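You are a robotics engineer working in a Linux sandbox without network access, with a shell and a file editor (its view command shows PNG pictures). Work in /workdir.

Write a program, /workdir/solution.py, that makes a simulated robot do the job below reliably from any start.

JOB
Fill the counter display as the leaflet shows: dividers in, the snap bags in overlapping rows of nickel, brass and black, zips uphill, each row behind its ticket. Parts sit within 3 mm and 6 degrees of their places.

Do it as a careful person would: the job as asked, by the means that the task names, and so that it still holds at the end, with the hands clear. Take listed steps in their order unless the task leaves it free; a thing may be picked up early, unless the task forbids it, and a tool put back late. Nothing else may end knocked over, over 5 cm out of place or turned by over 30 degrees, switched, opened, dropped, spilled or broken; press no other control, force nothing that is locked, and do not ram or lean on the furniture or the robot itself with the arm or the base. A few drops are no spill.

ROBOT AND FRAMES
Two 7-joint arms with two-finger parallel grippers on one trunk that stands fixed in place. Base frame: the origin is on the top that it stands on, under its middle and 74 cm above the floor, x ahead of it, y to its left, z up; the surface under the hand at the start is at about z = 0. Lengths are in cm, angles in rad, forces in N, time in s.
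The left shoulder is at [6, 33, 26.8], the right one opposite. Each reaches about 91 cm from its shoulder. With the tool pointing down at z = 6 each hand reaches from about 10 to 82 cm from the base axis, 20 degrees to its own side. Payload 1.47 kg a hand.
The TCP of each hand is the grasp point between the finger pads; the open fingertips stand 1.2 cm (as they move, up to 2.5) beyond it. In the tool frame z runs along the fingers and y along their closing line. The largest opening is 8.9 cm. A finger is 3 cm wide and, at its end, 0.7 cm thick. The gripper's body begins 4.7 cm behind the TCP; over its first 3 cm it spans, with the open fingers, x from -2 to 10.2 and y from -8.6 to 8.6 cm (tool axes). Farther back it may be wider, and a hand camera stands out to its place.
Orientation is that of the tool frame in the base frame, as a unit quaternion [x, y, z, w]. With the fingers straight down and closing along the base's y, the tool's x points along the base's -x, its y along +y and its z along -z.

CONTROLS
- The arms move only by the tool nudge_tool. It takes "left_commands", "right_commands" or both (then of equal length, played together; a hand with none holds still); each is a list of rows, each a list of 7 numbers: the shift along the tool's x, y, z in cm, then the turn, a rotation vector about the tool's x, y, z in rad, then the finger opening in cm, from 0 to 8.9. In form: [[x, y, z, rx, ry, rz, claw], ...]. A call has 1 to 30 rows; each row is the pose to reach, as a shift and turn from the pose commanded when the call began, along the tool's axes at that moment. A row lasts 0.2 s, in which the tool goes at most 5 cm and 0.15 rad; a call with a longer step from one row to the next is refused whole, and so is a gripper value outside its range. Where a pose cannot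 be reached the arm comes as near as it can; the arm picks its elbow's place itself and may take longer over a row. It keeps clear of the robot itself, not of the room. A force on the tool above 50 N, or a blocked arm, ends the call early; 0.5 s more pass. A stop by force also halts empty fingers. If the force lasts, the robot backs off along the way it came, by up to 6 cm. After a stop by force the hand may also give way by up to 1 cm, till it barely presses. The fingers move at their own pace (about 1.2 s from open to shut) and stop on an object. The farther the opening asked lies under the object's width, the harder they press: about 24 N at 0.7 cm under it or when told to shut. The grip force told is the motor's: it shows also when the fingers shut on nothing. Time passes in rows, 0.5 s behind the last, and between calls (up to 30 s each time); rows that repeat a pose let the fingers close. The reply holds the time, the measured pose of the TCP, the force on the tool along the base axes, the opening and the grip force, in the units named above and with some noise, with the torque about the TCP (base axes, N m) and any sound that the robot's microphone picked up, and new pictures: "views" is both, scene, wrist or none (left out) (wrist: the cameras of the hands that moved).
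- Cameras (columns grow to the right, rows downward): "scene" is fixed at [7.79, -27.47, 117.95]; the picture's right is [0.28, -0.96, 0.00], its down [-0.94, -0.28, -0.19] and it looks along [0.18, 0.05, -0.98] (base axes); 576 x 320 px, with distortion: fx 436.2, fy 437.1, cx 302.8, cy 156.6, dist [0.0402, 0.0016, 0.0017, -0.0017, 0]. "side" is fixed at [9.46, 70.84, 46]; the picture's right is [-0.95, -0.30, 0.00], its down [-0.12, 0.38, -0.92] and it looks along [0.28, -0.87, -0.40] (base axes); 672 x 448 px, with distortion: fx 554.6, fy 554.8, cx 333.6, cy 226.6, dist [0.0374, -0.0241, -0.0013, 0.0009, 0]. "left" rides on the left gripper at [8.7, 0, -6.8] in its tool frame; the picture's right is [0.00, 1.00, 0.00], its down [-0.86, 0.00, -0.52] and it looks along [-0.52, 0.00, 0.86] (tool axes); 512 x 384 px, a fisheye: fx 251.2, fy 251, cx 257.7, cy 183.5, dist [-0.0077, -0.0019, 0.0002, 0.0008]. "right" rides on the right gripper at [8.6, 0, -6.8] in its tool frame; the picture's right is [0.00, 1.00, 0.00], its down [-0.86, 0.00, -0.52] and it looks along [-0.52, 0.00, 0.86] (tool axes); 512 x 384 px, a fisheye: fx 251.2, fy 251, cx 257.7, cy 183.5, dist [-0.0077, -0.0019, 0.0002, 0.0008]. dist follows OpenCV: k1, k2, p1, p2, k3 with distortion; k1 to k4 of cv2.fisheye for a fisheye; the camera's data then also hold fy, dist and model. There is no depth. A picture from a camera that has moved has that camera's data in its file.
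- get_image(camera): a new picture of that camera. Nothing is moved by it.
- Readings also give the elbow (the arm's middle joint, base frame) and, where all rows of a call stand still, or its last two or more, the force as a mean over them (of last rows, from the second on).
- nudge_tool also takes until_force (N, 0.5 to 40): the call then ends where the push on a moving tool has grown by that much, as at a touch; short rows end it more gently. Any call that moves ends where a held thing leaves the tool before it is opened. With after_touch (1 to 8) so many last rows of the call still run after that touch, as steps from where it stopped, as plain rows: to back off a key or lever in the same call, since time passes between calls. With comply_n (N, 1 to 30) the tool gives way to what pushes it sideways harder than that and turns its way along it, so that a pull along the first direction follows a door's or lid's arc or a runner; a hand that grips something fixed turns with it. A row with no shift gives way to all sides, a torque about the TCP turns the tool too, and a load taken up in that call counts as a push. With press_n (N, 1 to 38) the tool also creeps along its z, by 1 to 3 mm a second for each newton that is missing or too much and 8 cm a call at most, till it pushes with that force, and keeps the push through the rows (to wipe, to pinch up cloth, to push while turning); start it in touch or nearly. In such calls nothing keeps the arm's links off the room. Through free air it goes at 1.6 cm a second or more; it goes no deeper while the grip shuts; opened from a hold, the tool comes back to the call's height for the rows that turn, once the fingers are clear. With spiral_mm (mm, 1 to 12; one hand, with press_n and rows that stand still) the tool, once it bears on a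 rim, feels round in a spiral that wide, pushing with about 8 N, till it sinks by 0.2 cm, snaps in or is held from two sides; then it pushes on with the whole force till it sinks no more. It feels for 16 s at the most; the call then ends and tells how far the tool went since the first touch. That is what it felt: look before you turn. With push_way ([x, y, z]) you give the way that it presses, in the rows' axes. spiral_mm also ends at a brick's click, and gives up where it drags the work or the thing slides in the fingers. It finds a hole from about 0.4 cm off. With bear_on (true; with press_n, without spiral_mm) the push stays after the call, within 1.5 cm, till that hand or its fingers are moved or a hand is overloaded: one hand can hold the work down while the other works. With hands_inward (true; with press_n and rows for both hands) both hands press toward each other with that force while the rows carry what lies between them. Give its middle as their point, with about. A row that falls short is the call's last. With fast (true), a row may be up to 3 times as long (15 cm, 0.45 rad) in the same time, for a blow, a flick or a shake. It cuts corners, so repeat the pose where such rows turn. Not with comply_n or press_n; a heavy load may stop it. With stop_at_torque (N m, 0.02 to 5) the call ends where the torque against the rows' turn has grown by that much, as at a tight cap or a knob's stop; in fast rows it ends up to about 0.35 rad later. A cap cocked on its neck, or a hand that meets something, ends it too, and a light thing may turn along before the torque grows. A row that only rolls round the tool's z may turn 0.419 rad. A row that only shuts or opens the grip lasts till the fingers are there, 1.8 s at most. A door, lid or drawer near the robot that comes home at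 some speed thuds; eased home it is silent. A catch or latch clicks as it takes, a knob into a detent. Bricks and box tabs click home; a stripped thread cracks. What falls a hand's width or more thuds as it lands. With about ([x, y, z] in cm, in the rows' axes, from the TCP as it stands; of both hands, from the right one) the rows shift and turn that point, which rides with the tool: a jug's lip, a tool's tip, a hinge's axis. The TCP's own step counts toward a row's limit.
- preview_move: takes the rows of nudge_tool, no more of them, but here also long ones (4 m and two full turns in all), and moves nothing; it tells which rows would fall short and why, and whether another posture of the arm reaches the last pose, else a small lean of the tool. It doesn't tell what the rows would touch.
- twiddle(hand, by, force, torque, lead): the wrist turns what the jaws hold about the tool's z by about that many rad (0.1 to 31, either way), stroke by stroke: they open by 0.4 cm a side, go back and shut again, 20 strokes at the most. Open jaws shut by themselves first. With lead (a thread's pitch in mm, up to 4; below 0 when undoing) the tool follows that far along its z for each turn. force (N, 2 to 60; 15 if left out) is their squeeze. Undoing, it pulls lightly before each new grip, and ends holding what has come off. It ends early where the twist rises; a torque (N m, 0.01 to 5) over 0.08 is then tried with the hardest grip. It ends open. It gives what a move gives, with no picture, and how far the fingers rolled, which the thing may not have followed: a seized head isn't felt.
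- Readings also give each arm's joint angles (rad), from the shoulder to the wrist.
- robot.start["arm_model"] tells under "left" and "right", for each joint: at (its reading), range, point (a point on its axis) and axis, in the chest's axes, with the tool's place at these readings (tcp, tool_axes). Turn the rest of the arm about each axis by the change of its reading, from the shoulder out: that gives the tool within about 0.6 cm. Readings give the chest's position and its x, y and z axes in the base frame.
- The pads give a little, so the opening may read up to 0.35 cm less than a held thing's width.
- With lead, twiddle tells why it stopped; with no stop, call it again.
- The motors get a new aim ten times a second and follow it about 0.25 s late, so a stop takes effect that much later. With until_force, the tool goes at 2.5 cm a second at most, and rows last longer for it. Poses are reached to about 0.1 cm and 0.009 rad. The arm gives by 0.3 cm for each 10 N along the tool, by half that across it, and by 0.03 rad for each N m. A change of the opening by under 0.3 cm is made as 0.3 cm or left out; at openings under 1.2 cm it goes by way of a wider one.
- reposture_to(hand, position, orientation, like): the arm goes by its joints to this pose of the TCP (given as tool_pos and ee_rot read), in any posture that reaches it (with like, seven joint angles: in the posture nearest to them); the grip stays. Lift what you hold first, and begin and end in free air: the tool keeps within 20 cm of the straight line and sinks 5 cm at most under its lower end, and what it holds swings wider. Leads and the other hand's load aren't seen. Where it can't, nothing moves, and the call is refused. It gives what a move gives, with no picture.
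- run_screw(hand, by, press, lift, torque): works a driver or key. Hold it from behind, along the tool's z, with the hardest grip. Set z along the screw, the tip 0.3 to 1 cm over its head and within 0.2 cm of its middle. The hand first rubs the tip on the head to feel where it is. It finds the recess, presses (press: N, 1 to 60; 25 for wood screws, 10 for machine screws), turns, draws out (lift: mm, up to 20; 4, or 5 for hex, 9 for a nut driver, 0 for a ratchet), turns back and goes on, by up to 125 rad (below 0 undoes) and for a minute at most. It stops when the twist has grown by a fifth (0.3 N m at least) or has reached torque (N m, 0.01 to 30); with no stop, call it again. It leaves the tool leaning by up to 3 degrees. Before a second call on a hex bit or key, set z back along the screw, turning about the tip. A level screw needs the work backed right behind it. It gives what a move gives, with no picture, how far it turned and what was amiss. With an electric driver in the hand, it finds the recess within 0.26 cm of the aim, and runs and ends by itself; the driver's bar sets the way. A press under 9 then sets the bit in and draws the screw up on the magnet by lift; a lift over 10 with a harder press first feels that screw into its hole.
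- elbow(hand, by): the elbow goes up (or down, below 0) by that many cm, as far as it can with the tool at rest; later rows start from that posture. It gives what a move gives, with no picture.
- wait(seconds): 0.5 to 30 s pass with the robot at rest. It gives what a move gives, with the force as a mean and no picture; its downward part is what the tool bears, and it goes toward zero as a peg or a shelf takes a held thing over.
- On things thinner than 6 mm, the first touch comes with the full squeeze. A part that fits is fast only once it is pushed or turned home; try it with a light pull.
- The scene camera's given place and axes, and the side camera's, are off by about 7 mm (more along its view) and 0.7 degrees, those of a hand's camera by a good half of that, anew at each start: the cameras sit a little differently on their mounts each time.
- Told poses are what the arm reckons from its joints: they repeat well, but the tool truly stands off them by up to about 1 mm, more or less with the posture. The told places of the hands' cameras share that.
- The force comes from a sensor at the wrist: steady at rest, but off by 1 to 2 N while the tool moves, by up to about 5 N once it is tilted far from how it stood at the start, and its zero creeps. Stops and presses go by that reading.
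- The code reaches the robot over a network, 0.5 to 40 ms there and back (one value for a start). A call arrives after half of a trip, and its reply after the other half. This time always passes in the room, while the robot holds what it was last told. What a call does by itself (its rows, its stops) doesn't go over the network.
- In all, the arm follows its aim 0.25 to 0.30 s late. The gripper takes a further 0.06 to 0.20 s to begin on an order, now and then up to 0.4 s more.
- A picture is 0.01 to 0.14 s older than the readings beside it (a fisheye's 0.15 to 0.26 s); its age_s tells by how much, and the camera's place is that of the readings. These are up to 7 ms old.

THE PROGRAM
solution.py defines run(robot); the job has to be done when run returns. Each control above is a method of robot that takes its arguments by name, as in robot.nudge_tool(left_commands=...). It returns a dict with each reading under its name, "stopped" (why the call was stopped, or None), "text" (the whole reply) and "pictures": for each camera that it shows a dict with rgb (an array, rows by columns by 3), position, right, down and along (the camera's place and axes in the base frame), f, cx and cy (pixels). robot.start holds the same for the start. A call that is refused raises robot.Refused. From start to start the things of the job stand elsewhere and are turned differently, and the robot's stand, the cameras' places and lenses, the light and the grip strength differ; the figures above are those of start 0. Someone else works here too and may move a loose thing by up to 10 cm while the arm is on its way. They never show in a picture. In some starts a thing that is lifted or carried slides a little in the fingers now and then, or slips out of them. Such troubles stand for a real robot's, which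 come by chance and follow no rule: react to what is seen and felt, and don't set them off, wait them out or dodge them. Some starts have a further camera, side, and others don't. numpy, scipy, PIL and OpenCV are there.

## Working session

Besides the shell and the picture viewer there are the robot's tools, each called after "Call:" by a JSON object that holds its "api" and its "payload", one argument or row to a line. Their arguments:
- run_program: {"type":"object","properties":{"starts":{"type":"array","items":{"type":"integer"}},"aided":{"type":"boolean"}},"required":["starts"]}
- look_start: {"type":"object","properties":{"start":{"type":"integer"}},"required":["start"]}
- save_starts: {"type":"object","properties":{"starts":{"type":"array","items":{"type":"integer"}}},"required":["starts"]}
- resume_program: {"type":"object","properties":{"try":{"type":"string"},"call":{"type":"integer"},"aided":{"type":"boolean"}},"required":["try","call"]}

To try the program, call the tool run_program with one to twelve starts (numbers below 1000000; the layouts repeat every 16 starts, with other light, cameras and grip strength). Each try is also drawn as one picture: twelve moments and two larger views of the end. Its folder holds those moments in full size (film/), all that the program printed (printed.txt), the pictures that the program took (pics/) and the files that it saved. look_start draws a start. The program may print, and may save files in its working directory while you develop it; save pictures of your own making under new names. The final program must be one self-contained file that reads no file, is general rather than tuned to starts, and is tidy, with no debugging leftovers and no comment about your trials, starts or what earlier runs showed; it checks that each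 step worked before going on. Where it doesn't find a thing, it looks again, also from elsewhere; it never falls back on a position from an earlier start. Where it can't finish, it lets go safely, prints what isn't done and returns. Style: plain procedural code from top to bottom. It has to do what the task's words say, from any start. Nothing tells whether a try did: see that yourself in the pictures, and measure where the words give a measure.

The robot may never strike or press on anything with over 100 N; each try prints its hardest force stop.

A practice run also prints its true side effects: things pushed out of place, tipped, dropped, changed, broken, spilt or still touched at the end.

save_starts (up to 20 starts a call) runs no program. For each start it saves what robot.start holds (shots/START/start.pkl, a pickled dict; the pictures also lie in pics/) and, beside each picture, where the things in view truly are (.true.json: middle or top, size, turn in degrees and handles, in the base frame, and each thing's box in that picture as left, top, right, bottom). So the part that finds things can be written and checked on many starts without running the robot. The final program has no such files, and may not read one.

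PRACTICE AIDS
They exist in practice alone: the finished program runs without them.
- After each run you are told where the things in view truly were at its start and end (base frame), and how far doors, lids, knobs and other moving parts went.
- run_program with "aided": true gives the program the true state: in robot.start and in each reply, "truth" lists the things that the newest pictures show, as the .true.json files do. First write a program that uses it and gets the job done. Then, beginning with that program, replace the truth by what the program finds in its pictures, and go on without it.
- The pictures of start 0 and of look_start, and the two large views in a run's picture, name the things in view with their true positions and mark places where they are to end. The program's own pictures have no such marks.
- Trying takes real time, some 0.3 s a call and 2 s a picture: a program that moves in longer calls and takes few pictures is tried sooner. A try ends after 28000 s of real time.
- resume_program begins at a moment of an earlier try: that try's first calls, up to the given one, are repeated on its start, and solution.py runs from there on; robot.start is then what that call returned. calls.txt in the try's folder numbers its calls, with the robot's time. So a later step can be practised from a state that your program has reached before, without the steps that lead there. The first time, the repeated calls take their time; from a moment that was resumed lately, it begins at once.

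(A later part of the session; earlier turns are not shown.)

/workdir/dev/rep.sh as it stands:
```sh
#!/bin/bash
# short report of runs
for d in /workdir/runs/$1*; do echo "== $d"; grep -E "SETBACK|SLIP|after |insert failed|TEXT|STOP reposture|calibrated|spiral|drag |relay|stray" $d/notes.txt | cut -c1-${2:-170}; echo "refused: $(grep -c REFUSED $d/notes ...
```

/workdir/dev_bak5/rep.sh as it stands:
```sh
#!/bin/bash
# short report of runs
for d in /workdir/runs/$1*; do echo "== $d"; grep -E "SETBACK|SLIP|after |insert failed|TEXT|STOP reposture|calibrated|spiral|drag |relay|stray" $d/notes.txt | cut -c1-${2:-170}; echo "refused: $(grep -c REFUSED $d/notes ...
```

```bash
cd /workdir && ls dev && wc -l dev/p*.py dev/dbg.py dev/x_drop.py && dev/rep.sh 029 200 | head -300
```

```text
a1.py
a10.py
a11.py
a2.py
a3.py
a4.py
a5.py
a50.py
a51.py
a52.py
a53.py
a54.py
a55.py
a56.py
a57.py
a6.py
a7.py
a8.py
a9.py
build.sh
cal8.pkl
cam.py
dbg.py
dv.py
e1.py
e10.py
e11.py
e12.py
e13.py
e14.py
e15.py
e2.py
e3.py
e4.py
e5.py
e6.py
e7.py
e8.py
e9.py
ed.py
edgefit.py
fake.py
fit8.pkl
fitdisp.py
kin.py
p1_geom.py
p2_arm.py
p3_cam.py
p4_see.py
p5_job.py
rep.sh
t1.py
t10.py
t11.py
t12.py
t2.py
t20.py
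t21.py
t22.py
t23.py
t24.py
t25.py
t26.py
t27.py
t28.py
t29.py
t3.py
t30.py
t31.py
t4.py
t5.py
t6.py
t7.py
t8.py
t9.py
x1.py
x2.py
x3.py
x_drop.py
xbase.py
  124 dev/p1_geom.py
  283 dev/p2_arm.py
   97 dev/p3_cam.py
  394 dev/p4_see.py
  715 dev/p5_job.py
   80 dev/dbg.py
   29 dev/x_drop.py
 1722 total
== /workdir/runs/029_start64
[6|36] calibrated right 4 [ 0.29 -0.14 -0.31 -0.00 -0.00 -0.00] [ 28.59 -19.86   0.00] -79.942963165751
[8|62] SETBACK the divider slipped out of the fingers
[8|62] SLIP divider tool [ 45.42 -39.77  14.26] lifts 1
[8|62]    after scene [('row divider', [49.6, -46.9, 2.7], -22.0, 0), ('row divider', [43.8, -37.7, 1.1], 52.0, 90), ('divider rest', [51.3, -47.6, 0.8], -112.0, 0)]
[8|62]    after right [('row divider', [49.6, -46.9, 2.7], -22.0, 0), ('row divider', [43.8, -37.7, 1.1], 52.0, 90), ('divider rest', [51.3, -47.6, 0.8], -112.0, 0)]
[9|65]   stray? ['0.63 (45,-39)', '0.43 (44,-35)', '0.24 (48,-27)', '0.43 (42,-40)', '0.25 (51,-48)', '0.12 (49,-24)']
[11|74]   stray level 0.94 [ 44.09 -38.56   1.40] 52.0
[11|74]   stray fit 0.88 110 [ 44.42 -38.31   1.20] [0.05 0.05 1.00] 52.0 0.04210183 0.061508335 [([49.6, -46.9, 2.7], -22.0, 0), ([43.8, -37.7, 1.1], 52.0, 90)]
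[15|100] calibrated left 4 [ 0.16 -0.10  0.04 -0.00  0.00  0.00] [ 28.57 -19.83   0.00] -79.32832567816996
[18|166] STOP reposture_to stopped (left hand): the force on the tool passed its limit at 50 N (the readings are from after the stop); the commanded pose is now the measured one
[20|196] SETBACK the brass ticket slipped out of the fingers
[20|196] SLIP brass ticket tool [ 38.46 -39.77  13.49] lifts 2
[20|196]    after scene [('brass ticket', [38.5, -39.7, 3.4], -96.0, 0)]
[20|196]    after right [('brass ticket', [38.5, -39.7, 3.4], -96.0, 0)]
[21|200]   stray? ['0.78 (28,-41)', '0.09 (47,-55)', '0.03 (50,-54)']
[23|212]   stray level 0.99 [ 27.05 -40.87   1.00] -3.0
[23|212]   stray fit 0.42 20 [ 26.88 -41.02   1.17] [-0.15 -0.07  0.99] -5.0 0.24082893 0.23966783 [([38.5, -39.7, 3.4], -96.0, 0)]
[25|220]   stray level 0.16 [ 47.63 -55.75   1.40] 160.0
[25|220]   stray fit 0.31 15 [ 47.13 -55.83   1.92] [ 0.15 -0.45  0.88] 167.0 0.28131562 0.33019817 [([38.5, -39.7, 3.4], -96.0, 0)]
[27|229]   stray level 0.50 [ 50.16 -54.07   3.40] -114.0
[27|229]   stray fit 0.50 24 [ 50.35 -54.31   3.05] [-0.09  0.03  1.00] -112.0 0.1627927 0.26838458 [([38.5, -39.7, 3.4], -96.0, 0)]
[29|237] SETBACK the brass ticket is no longer where it was
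[31|254] SETBACK the fingers missed the brass ticket
[33|261]   stray? ['0.96 (36,-39)', '0.79 (27,-41)', '0.09 (47,-55)', '0.06 (50,-54)', '0.32 (34,-42)']
[35|268]   stray level 1.00 [ 34.78 -39.96   1.00] 78.0
[35|268]   stray fit 0.65 31 [ 35.17 -39.86   1.04] [-0.16  0.01  0.99] 81.0 0.17393288 0.09271027 [([35.1, -39.7, 0.4], -98.0, 99)]
[35|285] SETBACK the fingers missed the brass ticket
refused: 0
== /workdir/runs/029_start65
[6|30] calibrated right 4 [ 0.09 -0.03 -0.12  0.01  0.00  0.00] [ 35.73 -19.69   0.00] 19.31941979876766
[8|54] SETBACK the divider slipped out of the fingers
[8|54] SLIP divider tool [ 39.47 -31.95  14.35] lifts 1
[8|54]    after scene [('row divider', [41.6, -33.0, 0.2], -81.0, 90), ('row divider', [49.5, -50.8, 2.7], -3.0, 0)]
[8|54]    after right [('row divider', [41.6, -33.0, 0.2], -81.0, 90), ('row divider', [49.5, -50.8, 2.7], -3.0, 0)]
[9|59]   stray? ['0.80 (41,-32)', '0.48 (44,-31)', '0.28 (50,-30)', '0.43 (38,-34)', '0.28 (47,-28)', '0.29 (34,-33)']
[11|69]   stray level 0.99 [ 41.57 -32.27   0.20] -161.0
[11|69]   stray fit 0.90 118 [ 41.40 -32.14   0.10] [-0.01  0.03  1.00] -163.0 0.032295473 0.07933128 [([41.6, -33.0, 0.2], -81.0, 90), ([49.5, -50.8, 2.7], -3.0, 0)]
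[15|94] calibrated left 4 [ 0.25 -0.44 -0.13 -0.00 -0.00 -0.00] [ 35.76 -19.64   0.00] 19.43009639010473
[15|114] SETBACK the fingers missed the divider
[16|117]   stray? ['0.92 (41,-32)', '0.47 (57,-30)', '0.38 (57,-27)', '0.34 (57,-33)', '0.50 (45,-31)', '0.49 (38,-34)', '0.20 (57,-23)', '0.34 (49,-30)']
[18|127]   stray level 0.99 [ 41.55 -32.31   0.20] -161.0
[18|127]   stray fit 0.88 118 [ 41.38 -32.16   0.12] [-0.02  0.03  1.00] -163.0 0.041817967 0.07794767 [([41.6, -33.0, 0.2], -81.0, 90), ([49.5, -50.8, 2.7], -3.0, 0)]
[18|138] SETBACK the fingers missed the divider
[19|141]   stray? ['0.93 (41,-33)', '0.48 (57,-29)', '0.35 (57,-26)', '0.36 (57,-32)', '0.51 (38,-34)', '0.51 (45,-31)', '0.18 (57,-23)', '0.35 (49,-30)']
[21|151]   stray level 0.99 [ 41.61 -32.29   0.20] -161.0
[21|151]   stray fit 0.90 121 [ 41.37 -32.13   0.18] [-0.01  0.03  1.00] -163.0 0.04154689 0.08288705 [([41.6, -33.0, 0.2], -81.0, 90), ([49.5, -50.8, 2.7], -3.0, 0)]
[21|164] SETBACK the fingers missed the divider
[23|188] SETBACK the brass ticket slipped out of the fingers
[23|188] SLIP brass ticket tool [ 34.55 -27.43  13.46] lifts 2
[23|188]    after scene [('brass ticket', [33.7, -28.3, 1.4], -161.0, 68)]
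[23|188]    after right [('brass ticket', [33.7, -28.3, 1.4], -161.0, 68)]
[24|192]   stray? ['0.98 (34,-28)', '0.62 (21,-40)', '0.15 (48,-42)']
[26|201]   stray level 1.00 [ 33.74 -28.11   2.20] -160.0
[26|201]   stray fit 0.73 35 [ 33.60 -28.40   1.20] [ 0.12 -0.37  0.92] -161.0 0.076341435 0.19610748 [([33.7, -28.3, 1.4], -161.0, 68)]
[26|212] SETBACK the fingers missed the brass ticket
[27|214]   stray? ['0.99 (33,-29)']
[29|222]   stray level 1.00 [ 33.39 -28.29   2.20] 20.0
[29|222]   stray fit 0.67 32 [ 33.67 -28.38   1.16] [ 0.14 -0.37  0.92] 19.0 0.20442775 0.06075021 [([33.7, -28.3, 1.4], -161.0, 68)]
[29|235] SETBACK the fingers missed the brass ticket
[30|237]   stray? ['0.99 (33,-29)']
[32|248]   stray level 1.00 [ 33.84 -28.12   2.20] -160.0
[32|248]   stray fit 0.79 38 [ 33.61 -28.40   1.13] [ 0.12 -0.37  0.92] -161.0 0.065044425 0.20180215 [([33.7, -28.3, 1.4], -161.0, 68)]
[32|257] SETBACK the fingers missed the brass ticket
refused: 0
== /workdir/runs/029_start66
[6|36] calibrated right 4 [-0.26  0.14  0.09 -0.00  0.01  0.00] [ 35.89 -18.36   0.00] -171.73489060417566
[8|59] SETBACK the divider slipped out of the fingers
[8|59] SLIP divider tool [ 48.53 -46.90  14.28] lifts 1
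[8|59]    after scene [('row divider', [46.1, -48.3, 2.7], 31.0, 0), ('row divider', [53.3, -44.2, 0.2], 36.0, 90), ('divider rest', [47.7, -47.3, 0.8], -59.0, 0)]
[8|59]    after right [('row divider', [46.1, -48.3, 2.7], 31.0, 0), ('row divider', [53.3, -44.2, 0.2], 36.0, 90), ('divider rest', [47.7, -47.3, 0.8], -59.0, 0)]
[9|63]   stray? ['0.91 (52,-45)', '0.47 (54,-47)', '0.41 (51,-42)', '0.30 (47,-39)', '0.28 (55,-52)']
[11|72]   stray level 1.00 [ 52.38 -44.58   1.00] -57.0
[11|72]   stray fit 0.88 119 [ 52.51 -44.81   0.13] [-0.02 -0.02  1.00] -58.0 0.04083905 0.112321116 [([46.1, -48.3, 2.7], 31.0, 0), ([53.3, -44.2, 0.2], 36.0, 90)]
[15|96] calibrated left 4 [ 0.39 -0.11  0.04 -0.00 -0.00 -0.00] [ 35.90 -18.24   0.00] -171.2871845899697
[15|117] SETBACK the fingers missed the divider
[16|119]   stray? ['0.99 (53,-45)', '0.50 (51,-42)', '0.47 (55,-47)', '0.19 (56,-29)', '0.31 (48,-39)', '0.31 (55,-52)']
[18|127]   stray level 1.00 [ 52.83 -44.89   1.00] -60.0
[18|127]   stray fit 0.90 122 [ 52.77 -44.71   0.12] [-0.03 -0.02  1.00] -60.0 0.04508605 0.06540848 [([46.0, -48.3, 2.7], 32.0, 0), ([53.6, -44.1, 0.2], 31.0, 90)]
[18|144] SETBACK the fingers missed the divider
[19|146]   stray? ['0.95 (53,-45)', '0.49 (54,-47)', '0.47 (51,-42)', '0.31 (48,-39)', '0.01 (37,-30)', '0.05 (41,-29)', '0.30 (55,-51)', '0.20 (48,-36)']
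[21|155]   stray level 1.00 [ 52.83 -44.36   0.60] -60.0
[21|155]   stray fit 0.89 117 [ 52.77 -44.38   0.08] [-0.01 -0.01  1.00] -59.0 0.051705465 0.09451319 [([46.1, -48.3, 2.7], 32.0, 0), ([53.7, -44.0, 0.2], 31.0, 90)]
[21|168] SETBACK the fingers missed the divider
[23|188] SETBACK the brass ticket slipped out of the fingers
[23|188] SLIP brass ticket tool [ 34.61 -25.94  13.49] lifts 2
[23|188]    after scene [('brass ticket', [37.9, -22.3, 1.5], 13.0, 112)]
[23|188]    after right [('brass ticket', [37.9, -22.3, 1.5], 13.0, 112)]
[24|192]   stray? ['0.91 (38,-23)', '0.63 (20,-37)']
[26|200]   stray level 1.00 [ 37.59 -22.72   2.20] 10.0
[26|200]   stray fit 0.71 34 [ 37.81 -22.37   1.30] [-0.06  0.39  0.92] 13.0 0.20126516 0.04789339 [([37.9, -22.3, 1.5], 13.0, 112)]
[28|247]   spiral [ 0.04 -0.03 -1.05] 3.1000000000000227
refused: 0
== /workdir/runs/029_start68
[6|36] calibrated right 4 [-0.42  0.30  0.16  0.00 -0.00 -0.00] [ 27.52 -19.45   0.00] 179.57978952386173
[8|56] SETBACK the divider slipped out of the fingers
[8|56] SLIP divider tool [ 36.65 -37.68  14.27] lifts 1
[8|56]    after scene [('row divider', [38.6, -40.7, 2.4], 90.0, 92), ('row divider', [44.6, -45.7, 2.7], 11.0, 0)]
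[8|56]    after right [('row divider', [38.6, -40.7, 2.4], 90.0, 92), ('row divider', [44.6, -45.7, 2.7], 11.0, 0)]
[9|61]   stray? ['0.90 (38,-40)', '0.53 (37,-43)', '0.52 (39,-37)', '0.11 (53,-27)', '0.36 (38,-33)', '0.02 (53,-23)', '0.25 (35,-47)', '0.08 (53,-36)']
[11|69]   stray level 0.86 [ 37.84 -39.74   2.60] -100.0
[11|69]   stray fit 0.90 119 [ 37.76 -40.64   2.42] [-0.02 -0.22  0.97] -99.0 0.07629757 0.059434935 [([38.6, -40.7, 2.4], 90.0, 92), ([44.6, -45.7, 2.7], 11.0, 0)]
[15|94] calibrated left 4 [ 0.11  0.09  0.13 -0.00  0.00 -0.00] [ 27.52 -19.46   0.00] 179.45700134410356
[20|186] TEXT heard: thud
[20|188] SETBACK the nickel ticket slipped out of the fingers
[20|188] SLIP nickel ticket tool [ 30.24 -32.38  13.42] lifts 2
[20|188]    after scene [('nickel ticket', [30.2, -32.1, 1.8], -161.0, 6)]
[20|188]    after right [('nickel ticket', [30.2, -32.1, 1.8], -161.0, 6)]
[21|193]   stray? ['0.62 (17,-46)', '0.49 (29,-31)', '0.34 (38,-30)', '0.41 (26,-32)', '0.20 (16,-29)', '0.28 (22,-28)', '0.02 (45,-47)', '0.08 (22,-17)']
[23|201]   stray level 0.89 [ 16.26 -46.29   1.00] 0.0
[23|201]   stray fit 0.50 24 [ 16.51 -45.76   1.03] [0.01 0.15 0.99] -2.0 0.117366925 0.10292107 [([30.2, -32.1, 1.8], -161.0, 6)]
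[25|211]   stray level 0.48 [ 30.20 -31.45   1.80] 18.0
[25|211]   stray fit 0.38 18 [ 29.82 -31.47   3.18] [ 0.22 -0.65  0.72] 20.0 0.30506644 0.27470374 [([30.2, -32.1, 1.8], -161.0, 6)]
[27|221]   stray level 0.39 [ 27.75 -31.58   1.40] 178.0
[27|221]   stray fit 0.29 14 [ 27.39 -31.74   1.49] [-0.38 -0.70  0.60] 165.0 0.24433574 0.25230968 [([30.2, -32.1, 1.8], -161.0, 6)]
[30|229]   stray? ['0.33 (41,-65)', '0.24 (35,-64)', '0.18 (55,-37)', '0.18 (38,-64)', '0.39 (45,-51)', '0.14 (42,-38)', '0.32 (46,-47)', '0.26 (43,-44)']
[32|239]   stray level 0.41 [ 45.54 -51.58   6.20] 102.0
[32|239]   stray fit 0.32 14 [ 45.53 -51.96   7.74] [-0.27 -0.04  0.96] 101.0 0.26679003 0.06219264 [([30.2, -32.1, 1.8], -161.0, 6)]
[34|251]   stray level 0.53 [ 40.86 -66.13   0.60] 95.0
[34|251]   stray fit 0.54 26 [ 40.57 -66.48   1.48] [0.49 0.01 0.87] 90.0 0.13012266 0.1304908 [([30.2, -32.1, 1.8], -161.0, 6)]
[36|261]   stray level 0.33 [ 45.73 -46.72   5.00] 93.0
[36|261]   stray fit 0.35 17 [ 45.36 -46.54   5.23] [-0.71 -0.13  0.69] 101.0 0.305182 0.07389441 [([30.2, -32.1, 1.8], -161.0, 6)]
[38|266]   stray? ['0.38 (31,-31)', '0.29 (55,-37)', '0.22 (55,-33)', '0.18 (39,-29)', '0.14 (54,-30)', '0.40 (44,-46)', '0.38 (45,-42)', '0.29 (42,-38)']
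[40|276]   stray level 0.35 [ 45.33 -44.30   3.00] 93.0
[40|276]   stray fit 0.28 12 [ 44.98 -44.33   4.30] [-0.77  0.13  0.62] 95.0 0.22855628 0.088086344 [([30.2, -32.1, 1.8], -161.0, 6)]
[42|282]   stray level 0.39 [ 43.76 -40.41   6.20] -78.0
[42|282]   stray fit 0.30 13 [ 43.25 -40.51   6.09] [0.77 0.13 0.62] -80.0 0.17450723 0.10654477 [([30.2, -32.1, 1.8], -161.0, 6)]
[44|294]   stray level 0.58 [ 29.64 -31.39   1.40] 15.0
[44|294]   stray fit 0.54 22 [ 29.11 -31.21   1.05] [-0.02  0.26  0.96] 18.0 0.2349308 0.21498848 [([30.2, -32.1, 1.8], -161.0, 6)]
[47|304]   stray? ['0.63 (17,-46)', '0.27 (39,-29)', '0.44 (30,-31)', '0.23 (24,-22)', '0.01 (45,-47)', '0.32 (25,-30)', '0.23 (21,-30)', '0.11 (43,-39)']
[49|314]   stray level 0.89 [ 16.39 -46.28   1.00] 0.0
[49|314]   stray fit 0.54 26 [ 16.62 -45.67   1.50] [0.09 0.34 0.93] -1.0 0.151932 0.119455054 [([30.2, -32.1, 1.8], -161.0, 6)]
[51|322]   stray level 0.50 [ 29.60 -31.19   1.00] -162.0
[51|322]   stray fit 0.42 20 [ 30.02 -31.41   3.20] [ 0.25 -0.70  0.67] -161.0 0.27013856 0.31362668 [([30.2, -32.1, 1.8], -161.0, 6)]
[53|335]   stray level 0.39 [ 25.58 -29.91   4.20] 176.0
[53|335]   stray fit 0.35 17 [ 26.18 -29.80   2.33] [-0.00 -0.76  0.66] 180.0 0.17302443 0.046558753 [([30.2, -32.1, 1.8], -161.0, 6)]
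[56|346]   stray? ['0.74 (44,19)', '0.95 (37,10)', '0.32 (21,-1)', '0.11 (51,-5)', '0.18 (50,-0)']
[58|357]   stray level 0.88 [37.31  9.68  1.00] 175.0
[58|357]   stray fit 0.60 29 [36.95  9.18  1.23] [ 0.04 -0.11  0.99] 172.0 0.3042463 0.3723165 [([30.2, -32.1, 1.8], -161.0, 6)]
[58|368] SETBACK the nickel ticket slipped out of the fingers
[58|368] SLIP nickel ticket tool [36.82  7.96  4.12] lifts 2
[58|368]    after scene [('nickel ticket', [30.2, -32.1, 1.8], -161.0, 6)]
[58|368]    after right [('nickel ticket', [30.2, -32.1, 1.8], -161.0, 6)]
[59|372]   stray? ['0.95 (37,10)', '0.73 (43,19)', '0.27 (21,-1)', '0.17 (50,-2)', '0.14 (37,-6)']
[61|380]   stray level 0.87 [37.53  9.85  1.00] -5.0
[61|380]   stray fit 0.54 26 [37.33 10.50  0.97] [0.04 0.09 0.99] -6.0 0.29187545 0.35306606 [([30.2, -32.1, 1.8], -161.0, 6)]
[63|389]   stray level 0.88 [43.53 19.03  1.00] 15.0
[63|389]   stray fit 0.52 25 [43.55 18.61  1.37] [-0.14 -0.16  0.98] 14.0 0.16701207 0.12198227 [([30.2, -32.1, 1.8], -161.0, 6)]
[65|401]   stray level 0.70 [20.18 -2.01  0.60] 96.0
[65|401]   stray fit 0.46 22 [20.26 -2.08  0.17] [-0.10 -0.39  0.92] 98.0 0.2502761 0.23252073 [([30.2, -32.1, 1.8], -161.0, 6)]
[68|409]   stray? ['0.97 (37,10)', '0.80 (43,19)', '0.13 (52,0)', '0.07 (51,-4)']
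[70|418]   stray level 0.88 [37.59  9.80  1.00] -5.0
[70|418]   stray fit 0.67 32 [37.30 10.50  0.93] [0.09 0.11 0.99] -6.0 0.3239114 0.3775078 [([30.2, -32.1, 1.8], -161.0, 6)]
[70|429] SETBACK the fingers missed the nickel ticket
[71|432]   stray? ['0.79 (43,19)', '0.81 (46,9)', '0.21 (50,0)', '0.11 (21,-1)']
[73|439]   stray level 0.87 [47.08  9.09  1.00] 172.0
[73|439]   stray fit 0.62 30 [46.74  8.59  1.02] [ 0.01 -0.07  1.00] 172.0 0.30949467 0.35269755 [([30.2, -32.1, 1.8], -161.0, 6)]
[73|439] SETBACK the fallen nickel ticket is out of reach
refused: 1
== /workdir/runs/029_start69
[6|37] calibrated right 4 [-0.18  0.11  0.42  0.00 -0.00  0.00] [ 33.12 -19.85   0.00] -89.85287283005533
[8|60] SETBACK the divider slipped out of the fingers
[8|60] SLIP divider tool [ 43.05 -44.93  14.31] lifts 1
[8|60]    after scene [('row divider', [40.1, -45.4, 2.7], 1.0, 0), ('row divider', [47.6, -44.3, 0.4], -179.0, 95), ('divider rest', [41.9, -45.3, 0.8], -89.0, 0)]
[8|60]    after right [('row divider', [40.1, -45.4, 2.7], 1.0, 0), ('row divider', [47.6, -44.3, 0.4], -179.0, 95), ('divider rest', [41.9, -45.3, 0.8], -89.0, 0)]
[9|64]   stray? ['0.93 (46,-44)', '0.46 (53,-35)', '0.46 (53,-38)', '0.32 (52,-32)', '0.46 (47,-41)', '0.34 (53,-42)', '0.46 (47,-47)', '0.15 (52,-29)']
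[11|73]   stray level 1.00 [ 46.78 -44.49   1.00] -88.0
[11|73]   stray fit 0.89 120 [ 46.87 -44.45   0.35] [0.05 0.01 1.00] -88.0 0.058274593 0.073338136 [([40.1, -45.4, 2.7], 1.0, 0), ([47.6, -44.3, 0.4], -179.0, 95)]
[15|100] calibrated left 4 [ 0.03  0.36 -0.71  0.00 -0.00 -0.00] [ 32.99 -19.79   0.00] -89.18069773114345
[15|120] SETBACK the fingers missed the divider
[16|122]   stray? ['0.99 (47,-44)', '0.50 (47,-47)', '0.49 (47,-41)', '0.32 (45,-38)', '0.31 (45,-52)']
[18|131]   stray level 1.00 [ 46.79 -44.75   1.00] -88.0
[18|131]   stray fit 0.88 119 [ 46.87 -44.43   0.33] [0.06 0.01 1.00] -88.0 0.07475287 0.08515313 [([40.1, -45.4, 2.7], 1.0, 0), ([47.6, -44.3, 0.4], -179.0, 95)]
[18|145] SETBACK the fingers missed the divider
[19|147]   stray? ['0.99 (47,-44)', '0.45 (53,-34)', '0.45 (53,-39)', '0.52 (47,-47)', '0.49 (47,-41)', '0.24 (52,-31)', '0.32 (45,-51)', '0.30 (45,-37)']
[21|157]   stray level 1.00 [ 46.78 -44.43   1.00] -88.0
[21|157]   stray fit 0.87 117 [ 46.88 -44.41   0.30] [0.06 0.01 1.00] -88.0 0.067033365 0.07710113 [([40.1, -45.4, 2.7], 1.0, 0), ([47.6, -44.3, 0.4], -179.0, 95)]
[21|167] SETBACK the fingers missed the divider
[23|187] SETBACK the brass ticket slipped out of the fingers
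[23|187] SLIP brass ticket tool [ 32.60 -34.48  13.73] lifts 2
[23|187]    after scene [('brass ticket', [32.3, -37.0, 2.1], -89.0, 6)]
[23|187]    after right [('brass ticket', [32.3, -37.0, 2.1], -89.0, 6)]
[24|192]   stray? ['0.72 (20,-40)', '0.14 (42,-46)']
[26|202]   stray level 0.94 [ 19.73 -40.37   1.00] 174.0
[26|202]   stray fit 0.52 25 [ 19.59 -40.36   1.19] [ 0.06 -0.04  1.00] -177.0 0.29190248 0.28925622 [([32.3, -37.0, 2.1], -89.0, 6)]
[28|211]   stray level 0.40 [ 43.29 -47.64   3.80] 89.0
[28|211]   stray fit 0.51 21 [ 42.94 -47.50   4.29] [0.65 0.04 0.76] 91.0 0.25808433 0.14183132 [([32.3, -37.0, 2.1], -89.0, 6)]
[31|224]   stray? []
[33|230]   stray? ['0.96 (10,13)']
[35|242]   stray level 0.90 [ 9.88 13.17  0.60] 156.0
[35|242]   stray fit 0.56 27 [ 9.76 13.10  1.22] [ 0.13 -0.05  0.99] 164.0 0.21020597 0.1886997 [([32.3, -37.0, 2.1], -89.0, 6)]
[35|264] SETBACK the right hand can't get there
[36|271]   stray? ['0.99 (10,13)']
[38|284]   stray level 0.88 [ 9.40 13.15  1.00] 169.0
[38|284]   stray fit 0.65 31 [ 9.73 13.06  1.05] [ 0.13 -0.22  0.97] 164.0 0.2100763 0.19506331 [([32.3, -37.0, 2.1], -89.0, 6)]
[38|298] SETBACK the brass ticket slipped out of the fingers
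[38|298] SLIP brass ticket tool [10.26 13.75  4.55] lifts 2
[38|298]    after scene [('brass ticket', [32.3, -37.0, 2.1], -89.0, 6)]
[38|298]    after right [('brass ticket', [32.3, -37.0, 2.1], -89.0, 6)]
[39|305]   stray? ['0.98 (9,13)']
[41|313]   stray level 0.91 [ 9.64 13.21  0.60] -26.0
[41|313]   stray fit 0.50 24 [ 9.48 13.22  1.00] [ 0.11 -0.16  0.98] -16.0 0.19093177 0.20167273 [([32.3, -37.0, 2.1], -89.0, 6)]
[45|326]   stray? ['1.00 (36,-3)']
[47|334]   stray level 0.98 [36.12 -2.50  0.60] 11.0
[47|334]   stray fit 0.54 26 [36.13 -2.37  1.31] [ 0.26 -0.11  0.96] 17.0 0.28074768 0.27009988 [([32.3, -37.0, 2.1], -89.0, 6)]
[50|346]   stray? ['0.99 (20,-40)', '0.19 (33,-45)']
[52|357]   stray level 0.98 [ 19.22 -40.31   1.00] -9.0
[52|357]   stray fit 0.54 26 [ 19.33 -40.61   1.24] [-0.36  0.04  0.93] 2.0 0.27052656 0.26906422 [([32.3, -37.0, 2.1], -89.0, 6)]
[54|367]   stray level 0.35 [ 33.21 -45.41   1.80] 88.0
[54|367]   stray fit 0.56 20 [ 32.89 -44.95   1.05] [ 0.84 -0.05  0.54] 87.0 0.16191563 0.20888297 [([32.3, -37.0, 2.1], -89.0, 6)]
[54|380] SETBACK the fingers missed the brass ticket
refused: 8
== /workdir/runs/029_start71
[6|36] calibrated right 4 [ 0.00 -0.28 -0.26 -0.01  0.01  0.00] [ 31.45 -18.38   0.00] -83.96346031708487
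[8|58] SETBACK the divider slipped out of the fingers
[8|58] SLIP divider tool [ 41.65 -48.67  14.29] lifts 1
[8|58]    after scene [('row divider', [38.8, -48.0, 2.7], 0.0, 6), ('row divider', [40.3, -48.4, 2.3], 0.0, 34), ('divider rest', [40.8, -48.0, 0.8], -90.0, 0)]
[8|58]    after right [('row divider', [38.8, -48.0, 2.7], 0.0, 6), ('row divider', [40.3, -48.4, 2.3], 0.0, 34), ('divider rest', [40.8, -48.0, 0.8], -90.0, 0)]
[9|62]   stray? ['0.67 (40,-48)', '0.29 (49,-34)', '0.50 (40,-45)', '0.50 (39,-51)', '0.28 (49,-37)', '0.36 (39,-54)', '0.29 (39,-40)', '0.15 (40,-64)']
[11|71]   stray level 0.54 [ 39.52 -48.06   3.00] -92.0
[11|71]   stray fit 0.54 72 [ 39.83 -48.32   2.38] [ 0.45 -0.00  0.89] -91.0 0.078536086 0.26931804 [([38.8, -48.0, 2.7], 0.0, 6), ([40.3, -48.4, 2.3], 0.0, 34)]
[13|78]   stray level 0.52 [ 39.65 -47.07   1.40] 91.0
[13|78]   stray fit 0.54 72 [ 40.09 -47.83   1.50] [ 0.41 -0.01  0.91] 89.0 0.3250139 0.116623804 [([38.8, -48.0, 2.7], 0.0, 6), ([40.3, -48.4, 2.3], 0.0, 34)]
[15|84]   stray level 0.50 [ 39.59 -49.07   3.00] -92.0
[15|84]   stray fit 0.64 85 [ 39.84 -48.36   2.42] [ 0.46 -0.01  0.89] -91.0 0.06533225 0.2851368 [([38.8, -48.0, 2.7], 0.0, 6), ([40.3, -48.4, 2.3], 0.0, 34)]
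[19|111] calibrated left 4 [-0.09 -0.17  0.11 -0.00  0.00  0.00] [ 31.60 -18.36   0.00] -83.541331135271
[19|133] SETBACK the fingers missed the divider
[20|135]   stray? ['0.65 (39,-49)', '0.50 (39,-52)', '0.49 (39,-46)', '0.37 (39,-55)', '0.34 (39,-43)', '0.25 (40,-59)', '0.08 (35,-64)']
[22|144]   stray level 0.55 [ 39.46 -48.06   3.00] -92.0
[22|144]   stray fit 0.58 78 [ 39.79 -48.07   2.41] [ 0.43 -0.01  0.90] -91.0 0.088727005 0.275721 [([38.8, -48.0, 2.7], 0.0, 6), ([40.3, -48.4, 2.3], 0.0, 36)]
[22|160] SETBACK the fingers missed the divider
[23|163]   stray? ['0.70 (40,-48)', '0.31 (49,-37)', '0.51 (40,-51)', '0.51 (40,-45)', '0.18 (49,-34)', '0.31 (40,-40)', '0.35 (39,-54)', '0.22 (49,-40)']
[25|172]   stray level 0.55 [ 39.59 -47.97   3.00] -92.0
[25|172]   stray fit 0.56 75 [ 39.85 -48.22   2.39] [ 0.43 -0.01  0.90] -91.0 0.097096056 0.26953 [([38.9, -48.0, 2.7], 0.0, 6), ([40.3, -48.4, 2.3], 0.0, 36)]
[25|185] SETBACK the fingers missed the divider
[27|193]   stray? ['0.13 (32,24)']
[29|200]   stray level 0.33 [30.20 25.74  2.60] 173.0
[29|200]   stray fit 0.40 19 [30.09 26.13  2.03] [0.04 0.42 0.91] 178.0 0.1405284 0.021344565 [([33.5, -40.2, 2.2], -90.0, 0)]
[31|221] SETBACK the brass ticket slipped out of the fingers
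[31|221] SLIP brass ticket tool [ 33.06 -39.68  13.75] lifts 2
[31|221]    after scene [('brass ticket', [30.9, -40.2, 0.4], -90.0, 99)]
[31|221]    after right [('brass ticket', [30.9, -40.2, 0.4], -90.0, 99)]
[32|226]   stray? ['0.96 (31,-40)', '0.75 (21,-39)', '0.35 (31,-37)']
[34|234]   stray level 0.99 [ 30.59 -40.37   1.00] -89.0
[34|234]   stray fit 0.71 34 [ 30.88 -40.16   1.04] [-0.18 -0.01  0.98] -90.0 0.06628099 0.19351347 [([30.9, -40.2, 0.4], -90.0, 99)]
[34|251] SETBACK the fingers missed the brass ticket
[35|256]   stray? ['0.98 (31,-40)', '0.80 (21,-39)', '0.37 (31,-43)']
[37|264]   stray level 1.00 [ 30.68 -39.46   1.40] -89.0
[37|264]   stray fit 0.75 36 [ 30.97 -39.81   1.24] [-0.13 -0.03  0.99] -90.0 0.072752476 0.19443122 [([30.9, -39.7, 0.4], -89.0, 99)]
[37|280] SETBACK the fingers missed the brass ticket
[38|283]   stray? ['0.98 (31,-39)', '0.80 (21,-39)', '0.35 (32,-43)']
[40|292]   stray level 1.00 [ 30.74 -39.51   1.40] 93.0
[40|292]   stray fit 0.69 33 [ 30.86 -39.46   0.83] [ 0.04 -0.01  1.00] 91.0 0.18741505 0.069004625 [([30.8, -39.4, 0.4], -88.0, 98)]
[40|305] SETBACK the fingers missed the brass ticket
refused: 0
== /workdir/runs/029_start74
[6|34] calibrated right 4 [-0.12 -0.38  1.18  0.00 -0.00  0.00] [ 26.95 -20.34   0.00] -96.6746392554253
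[8|58] SETBACK the divider slipped out of the fingers
[8|58] SLIP divider tool [ 36.94 -40.29  14.30] lifts 1
[8|58]    after scene [('row divider', [38.6, -40.7, 0.5], -39.0, 87), ('row divider', [44.9, -48.9, 2.7], -7.0, 0)]
[8|58]    after right [('row divider', [38.6, -40.7, 0.5], -39.0, 87), ('row divider', [44.9, -48.9, 2.7], -7.0, 0)]
[9|62]   stray? ['0.98 (38,-41)', '0.51 (39,-38)', '0.48 (37,-44)', '0.36 (38,-33)', '0.29 (35,-47)', '0.12 (53,-39)', '0.08 (53,-33)', '0.21 (40,-31)']
[11|70]   stray level 0.99 [ 37.85 -40.66   0.20] -101.0
[11|70]   stray fit 0.88 119 [ 37.80 -40.42   0.49] [-0.08  0.04  1.00] -102.0 0.05682406 0.07994784 [([38.6, -40.7, 0.5], -39.0, 87), ([44.9, -48.9, 2.7], -7.0, 0)]
[15|95] calibrated left 4 [ 0.08  0.20  0.01 -0.00 -0.00 -0.00] [ 26.93 -20.44   0.00] -96.7059691722205
[15|114] SETBACK the fingers missed the divider
[16|116]   stray? ['0.99 (38,-41)', '0.34 (54,-34)', '0.53 (38,-38)', '0.23 (54,-37)', '0.48 (37,-44)', '0.34 (38,-34)', '0.31 (35,-47)', '0.05 (54,-28)']
[18|126]   stray level 0.98 [ 37.89 -40.89   0.20] -101.0
[18|126]   stray fit 0.84 114 [ 37.75 -40.61   0.49] [-0.04  0.04  1.00] -102.0 0.08471042 0.080994025 [([38.6, -40.7, 0.5], -39.0, 87), ([44.9, -48.9, 2.7], -7.0, 0)]
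[18|135] SETBACK the fingers missed the divider
[19|138]   stray? ['0.95 (38,-41)', '0.52 (38,-38)', '0.47 (37,-44)', '0.14 (54,-33)', '0.17 (54,-38)', '0.33 (38,-33)', '0.31 (35,-47)', '0.10 (54,-41)']
[21|145]   stray level 0.98 [ 37.80 -40.82   0.20] -101.0
[21|145]   stray fit 0.89 118 [ 37.78 -40.40   0.41] [-0.06  0.04  1.00] -102.0 0.065515354 0.08571684 [([38.6, -40.7, 0.5], -39.0, 87), ([44.9, -48.9, 2.7], -7.0, 0)]
[21|156] SETBACK the fingers missed the divider
[23|178] SETBACK the nickel ticket slipped out of the fingers
[23|178] SLIP nickel ticket tool [ 30.76 -45.30  13.40] lifts 2
[23|178]    after scene [('nickel ticket', [30.7, -45.5, 1.8], -109.0, 0)]
[23|178]    after right [('nickel ticket', [30.7, -45.5, 1.8], -109.0, 0)]
[24|182]   stray? ['0.51 (39,-34)', '0.63 (36,-48)', '0.53 (38,-40)', '0.48 (22,-49)', '0.54 (37,-43)', '0.15 (39,-31)', '0.10 (20,-31)', '0.02 (16,-29)']
[26|193]   stray level 0.80 [ 36.28 -47.81   0.60] 70.0
[26|193]   stray fit 0.67 32 [ 36.58 -47.56  -0.04] [ 0.33 -0.04  0.94] 78.0 0.07069589 0.1721624 [([30.7, -45.5, 1.8], -109.0, 0)]
[26|210] SETBACK the fingers missed the nickel ticket
[27|214]   stray? ['0.70 (22,-50)', '0.62 (21,-57)', '0.86 (36,-47)', '0.57 (39,-40)', '0.46 (39,-35)', '0.61 (37,-44)', '0.16 (31,-32)', '0.18 (34,-33)']
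[29|221]   stray level 0.81 [ 36.13 -47.64   0.20] 84.0
[29|221]   stray fit 0.58 28 [ 36.03 -47.39   0.03] [-0.37  0.12  0.92] 78.0 0.17366457 0.1073583 [([30.7, -45.5, 1.8], -109.0, 0)]
[29|235] SETBACK the fingers missed the nickel ticket
[30|239]   stray? ['0.61 (21,-57)', '0.86 (36,-48)', '0.53 (39,-35)', '0.50 (22,-50)', '0.58 (38,-40)', '0.62 (37,-45)', '0.04 (20,-33)', '0.16 (34,-33)']
[32|250]   stray level 0.80 [ 36.48 -48.10   0.60] 75.0
[32|250]   stray fit 0.62 30 [ 36.67 -47.99  -0.18] [ 0.33 -0.03  0.94] 79.0 0.09811852 0.20335609 [([30.7, -45.5, 1.8], -109.0, 0)]
[32|265] SETBACK the fingers missed the nickel ticket
refused: 0
== /workdir/runs/029_start83
[6|34] calibrated left 4 [-0.01 -0.21 -0.91  0.00  0.00  0.00] [27.70 55.53  0.00] -99.0161456000552
[8|58] SETBACK the divider slipped out of the fingers
[8|58] SLIP divider tool [36.09 34.87 14.35] lifts 1
[8|58]    after scene [('row divider', [35.2, 25.5, 2.7], 7.0, 6), ('row divider', [38.5, 34.6, 1.8], 7.0, 83), ('divider rest', [37.2, 25.7, 0.8], -83.0, 0)]
[8|58]    after left [('row divider', [35.2, 25.5, 2.7], 7.0, 6), ('row divider', [38.5, 34.6, 1.8], 7.0, 83), ('divider rest', [37.2, 25.7, 0.8], -83.0, 0)]
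[9|62]   stray? ['0.94 (39,35)', '0.32 (51,47)', '0.32 (52,42)', '0.17 (50,50)', '0.46 (41,34)', '0.51 (37,37)', '0.18 (52,39)', '0.37 (32,39)']
[11|73]   stray level 0.99 [38.58 35.57  1.80] 148.0
[11|73]   stray fit 0.87 118 [38.91 35.50  1.70] [0.18 0.03 0.98] 148.0 0.043138348 0.063082926 [([35.2, 25.5, 2.7], 7.0, 6), ([38.5, 34.6, 1.8], 7.0, 83)]
```

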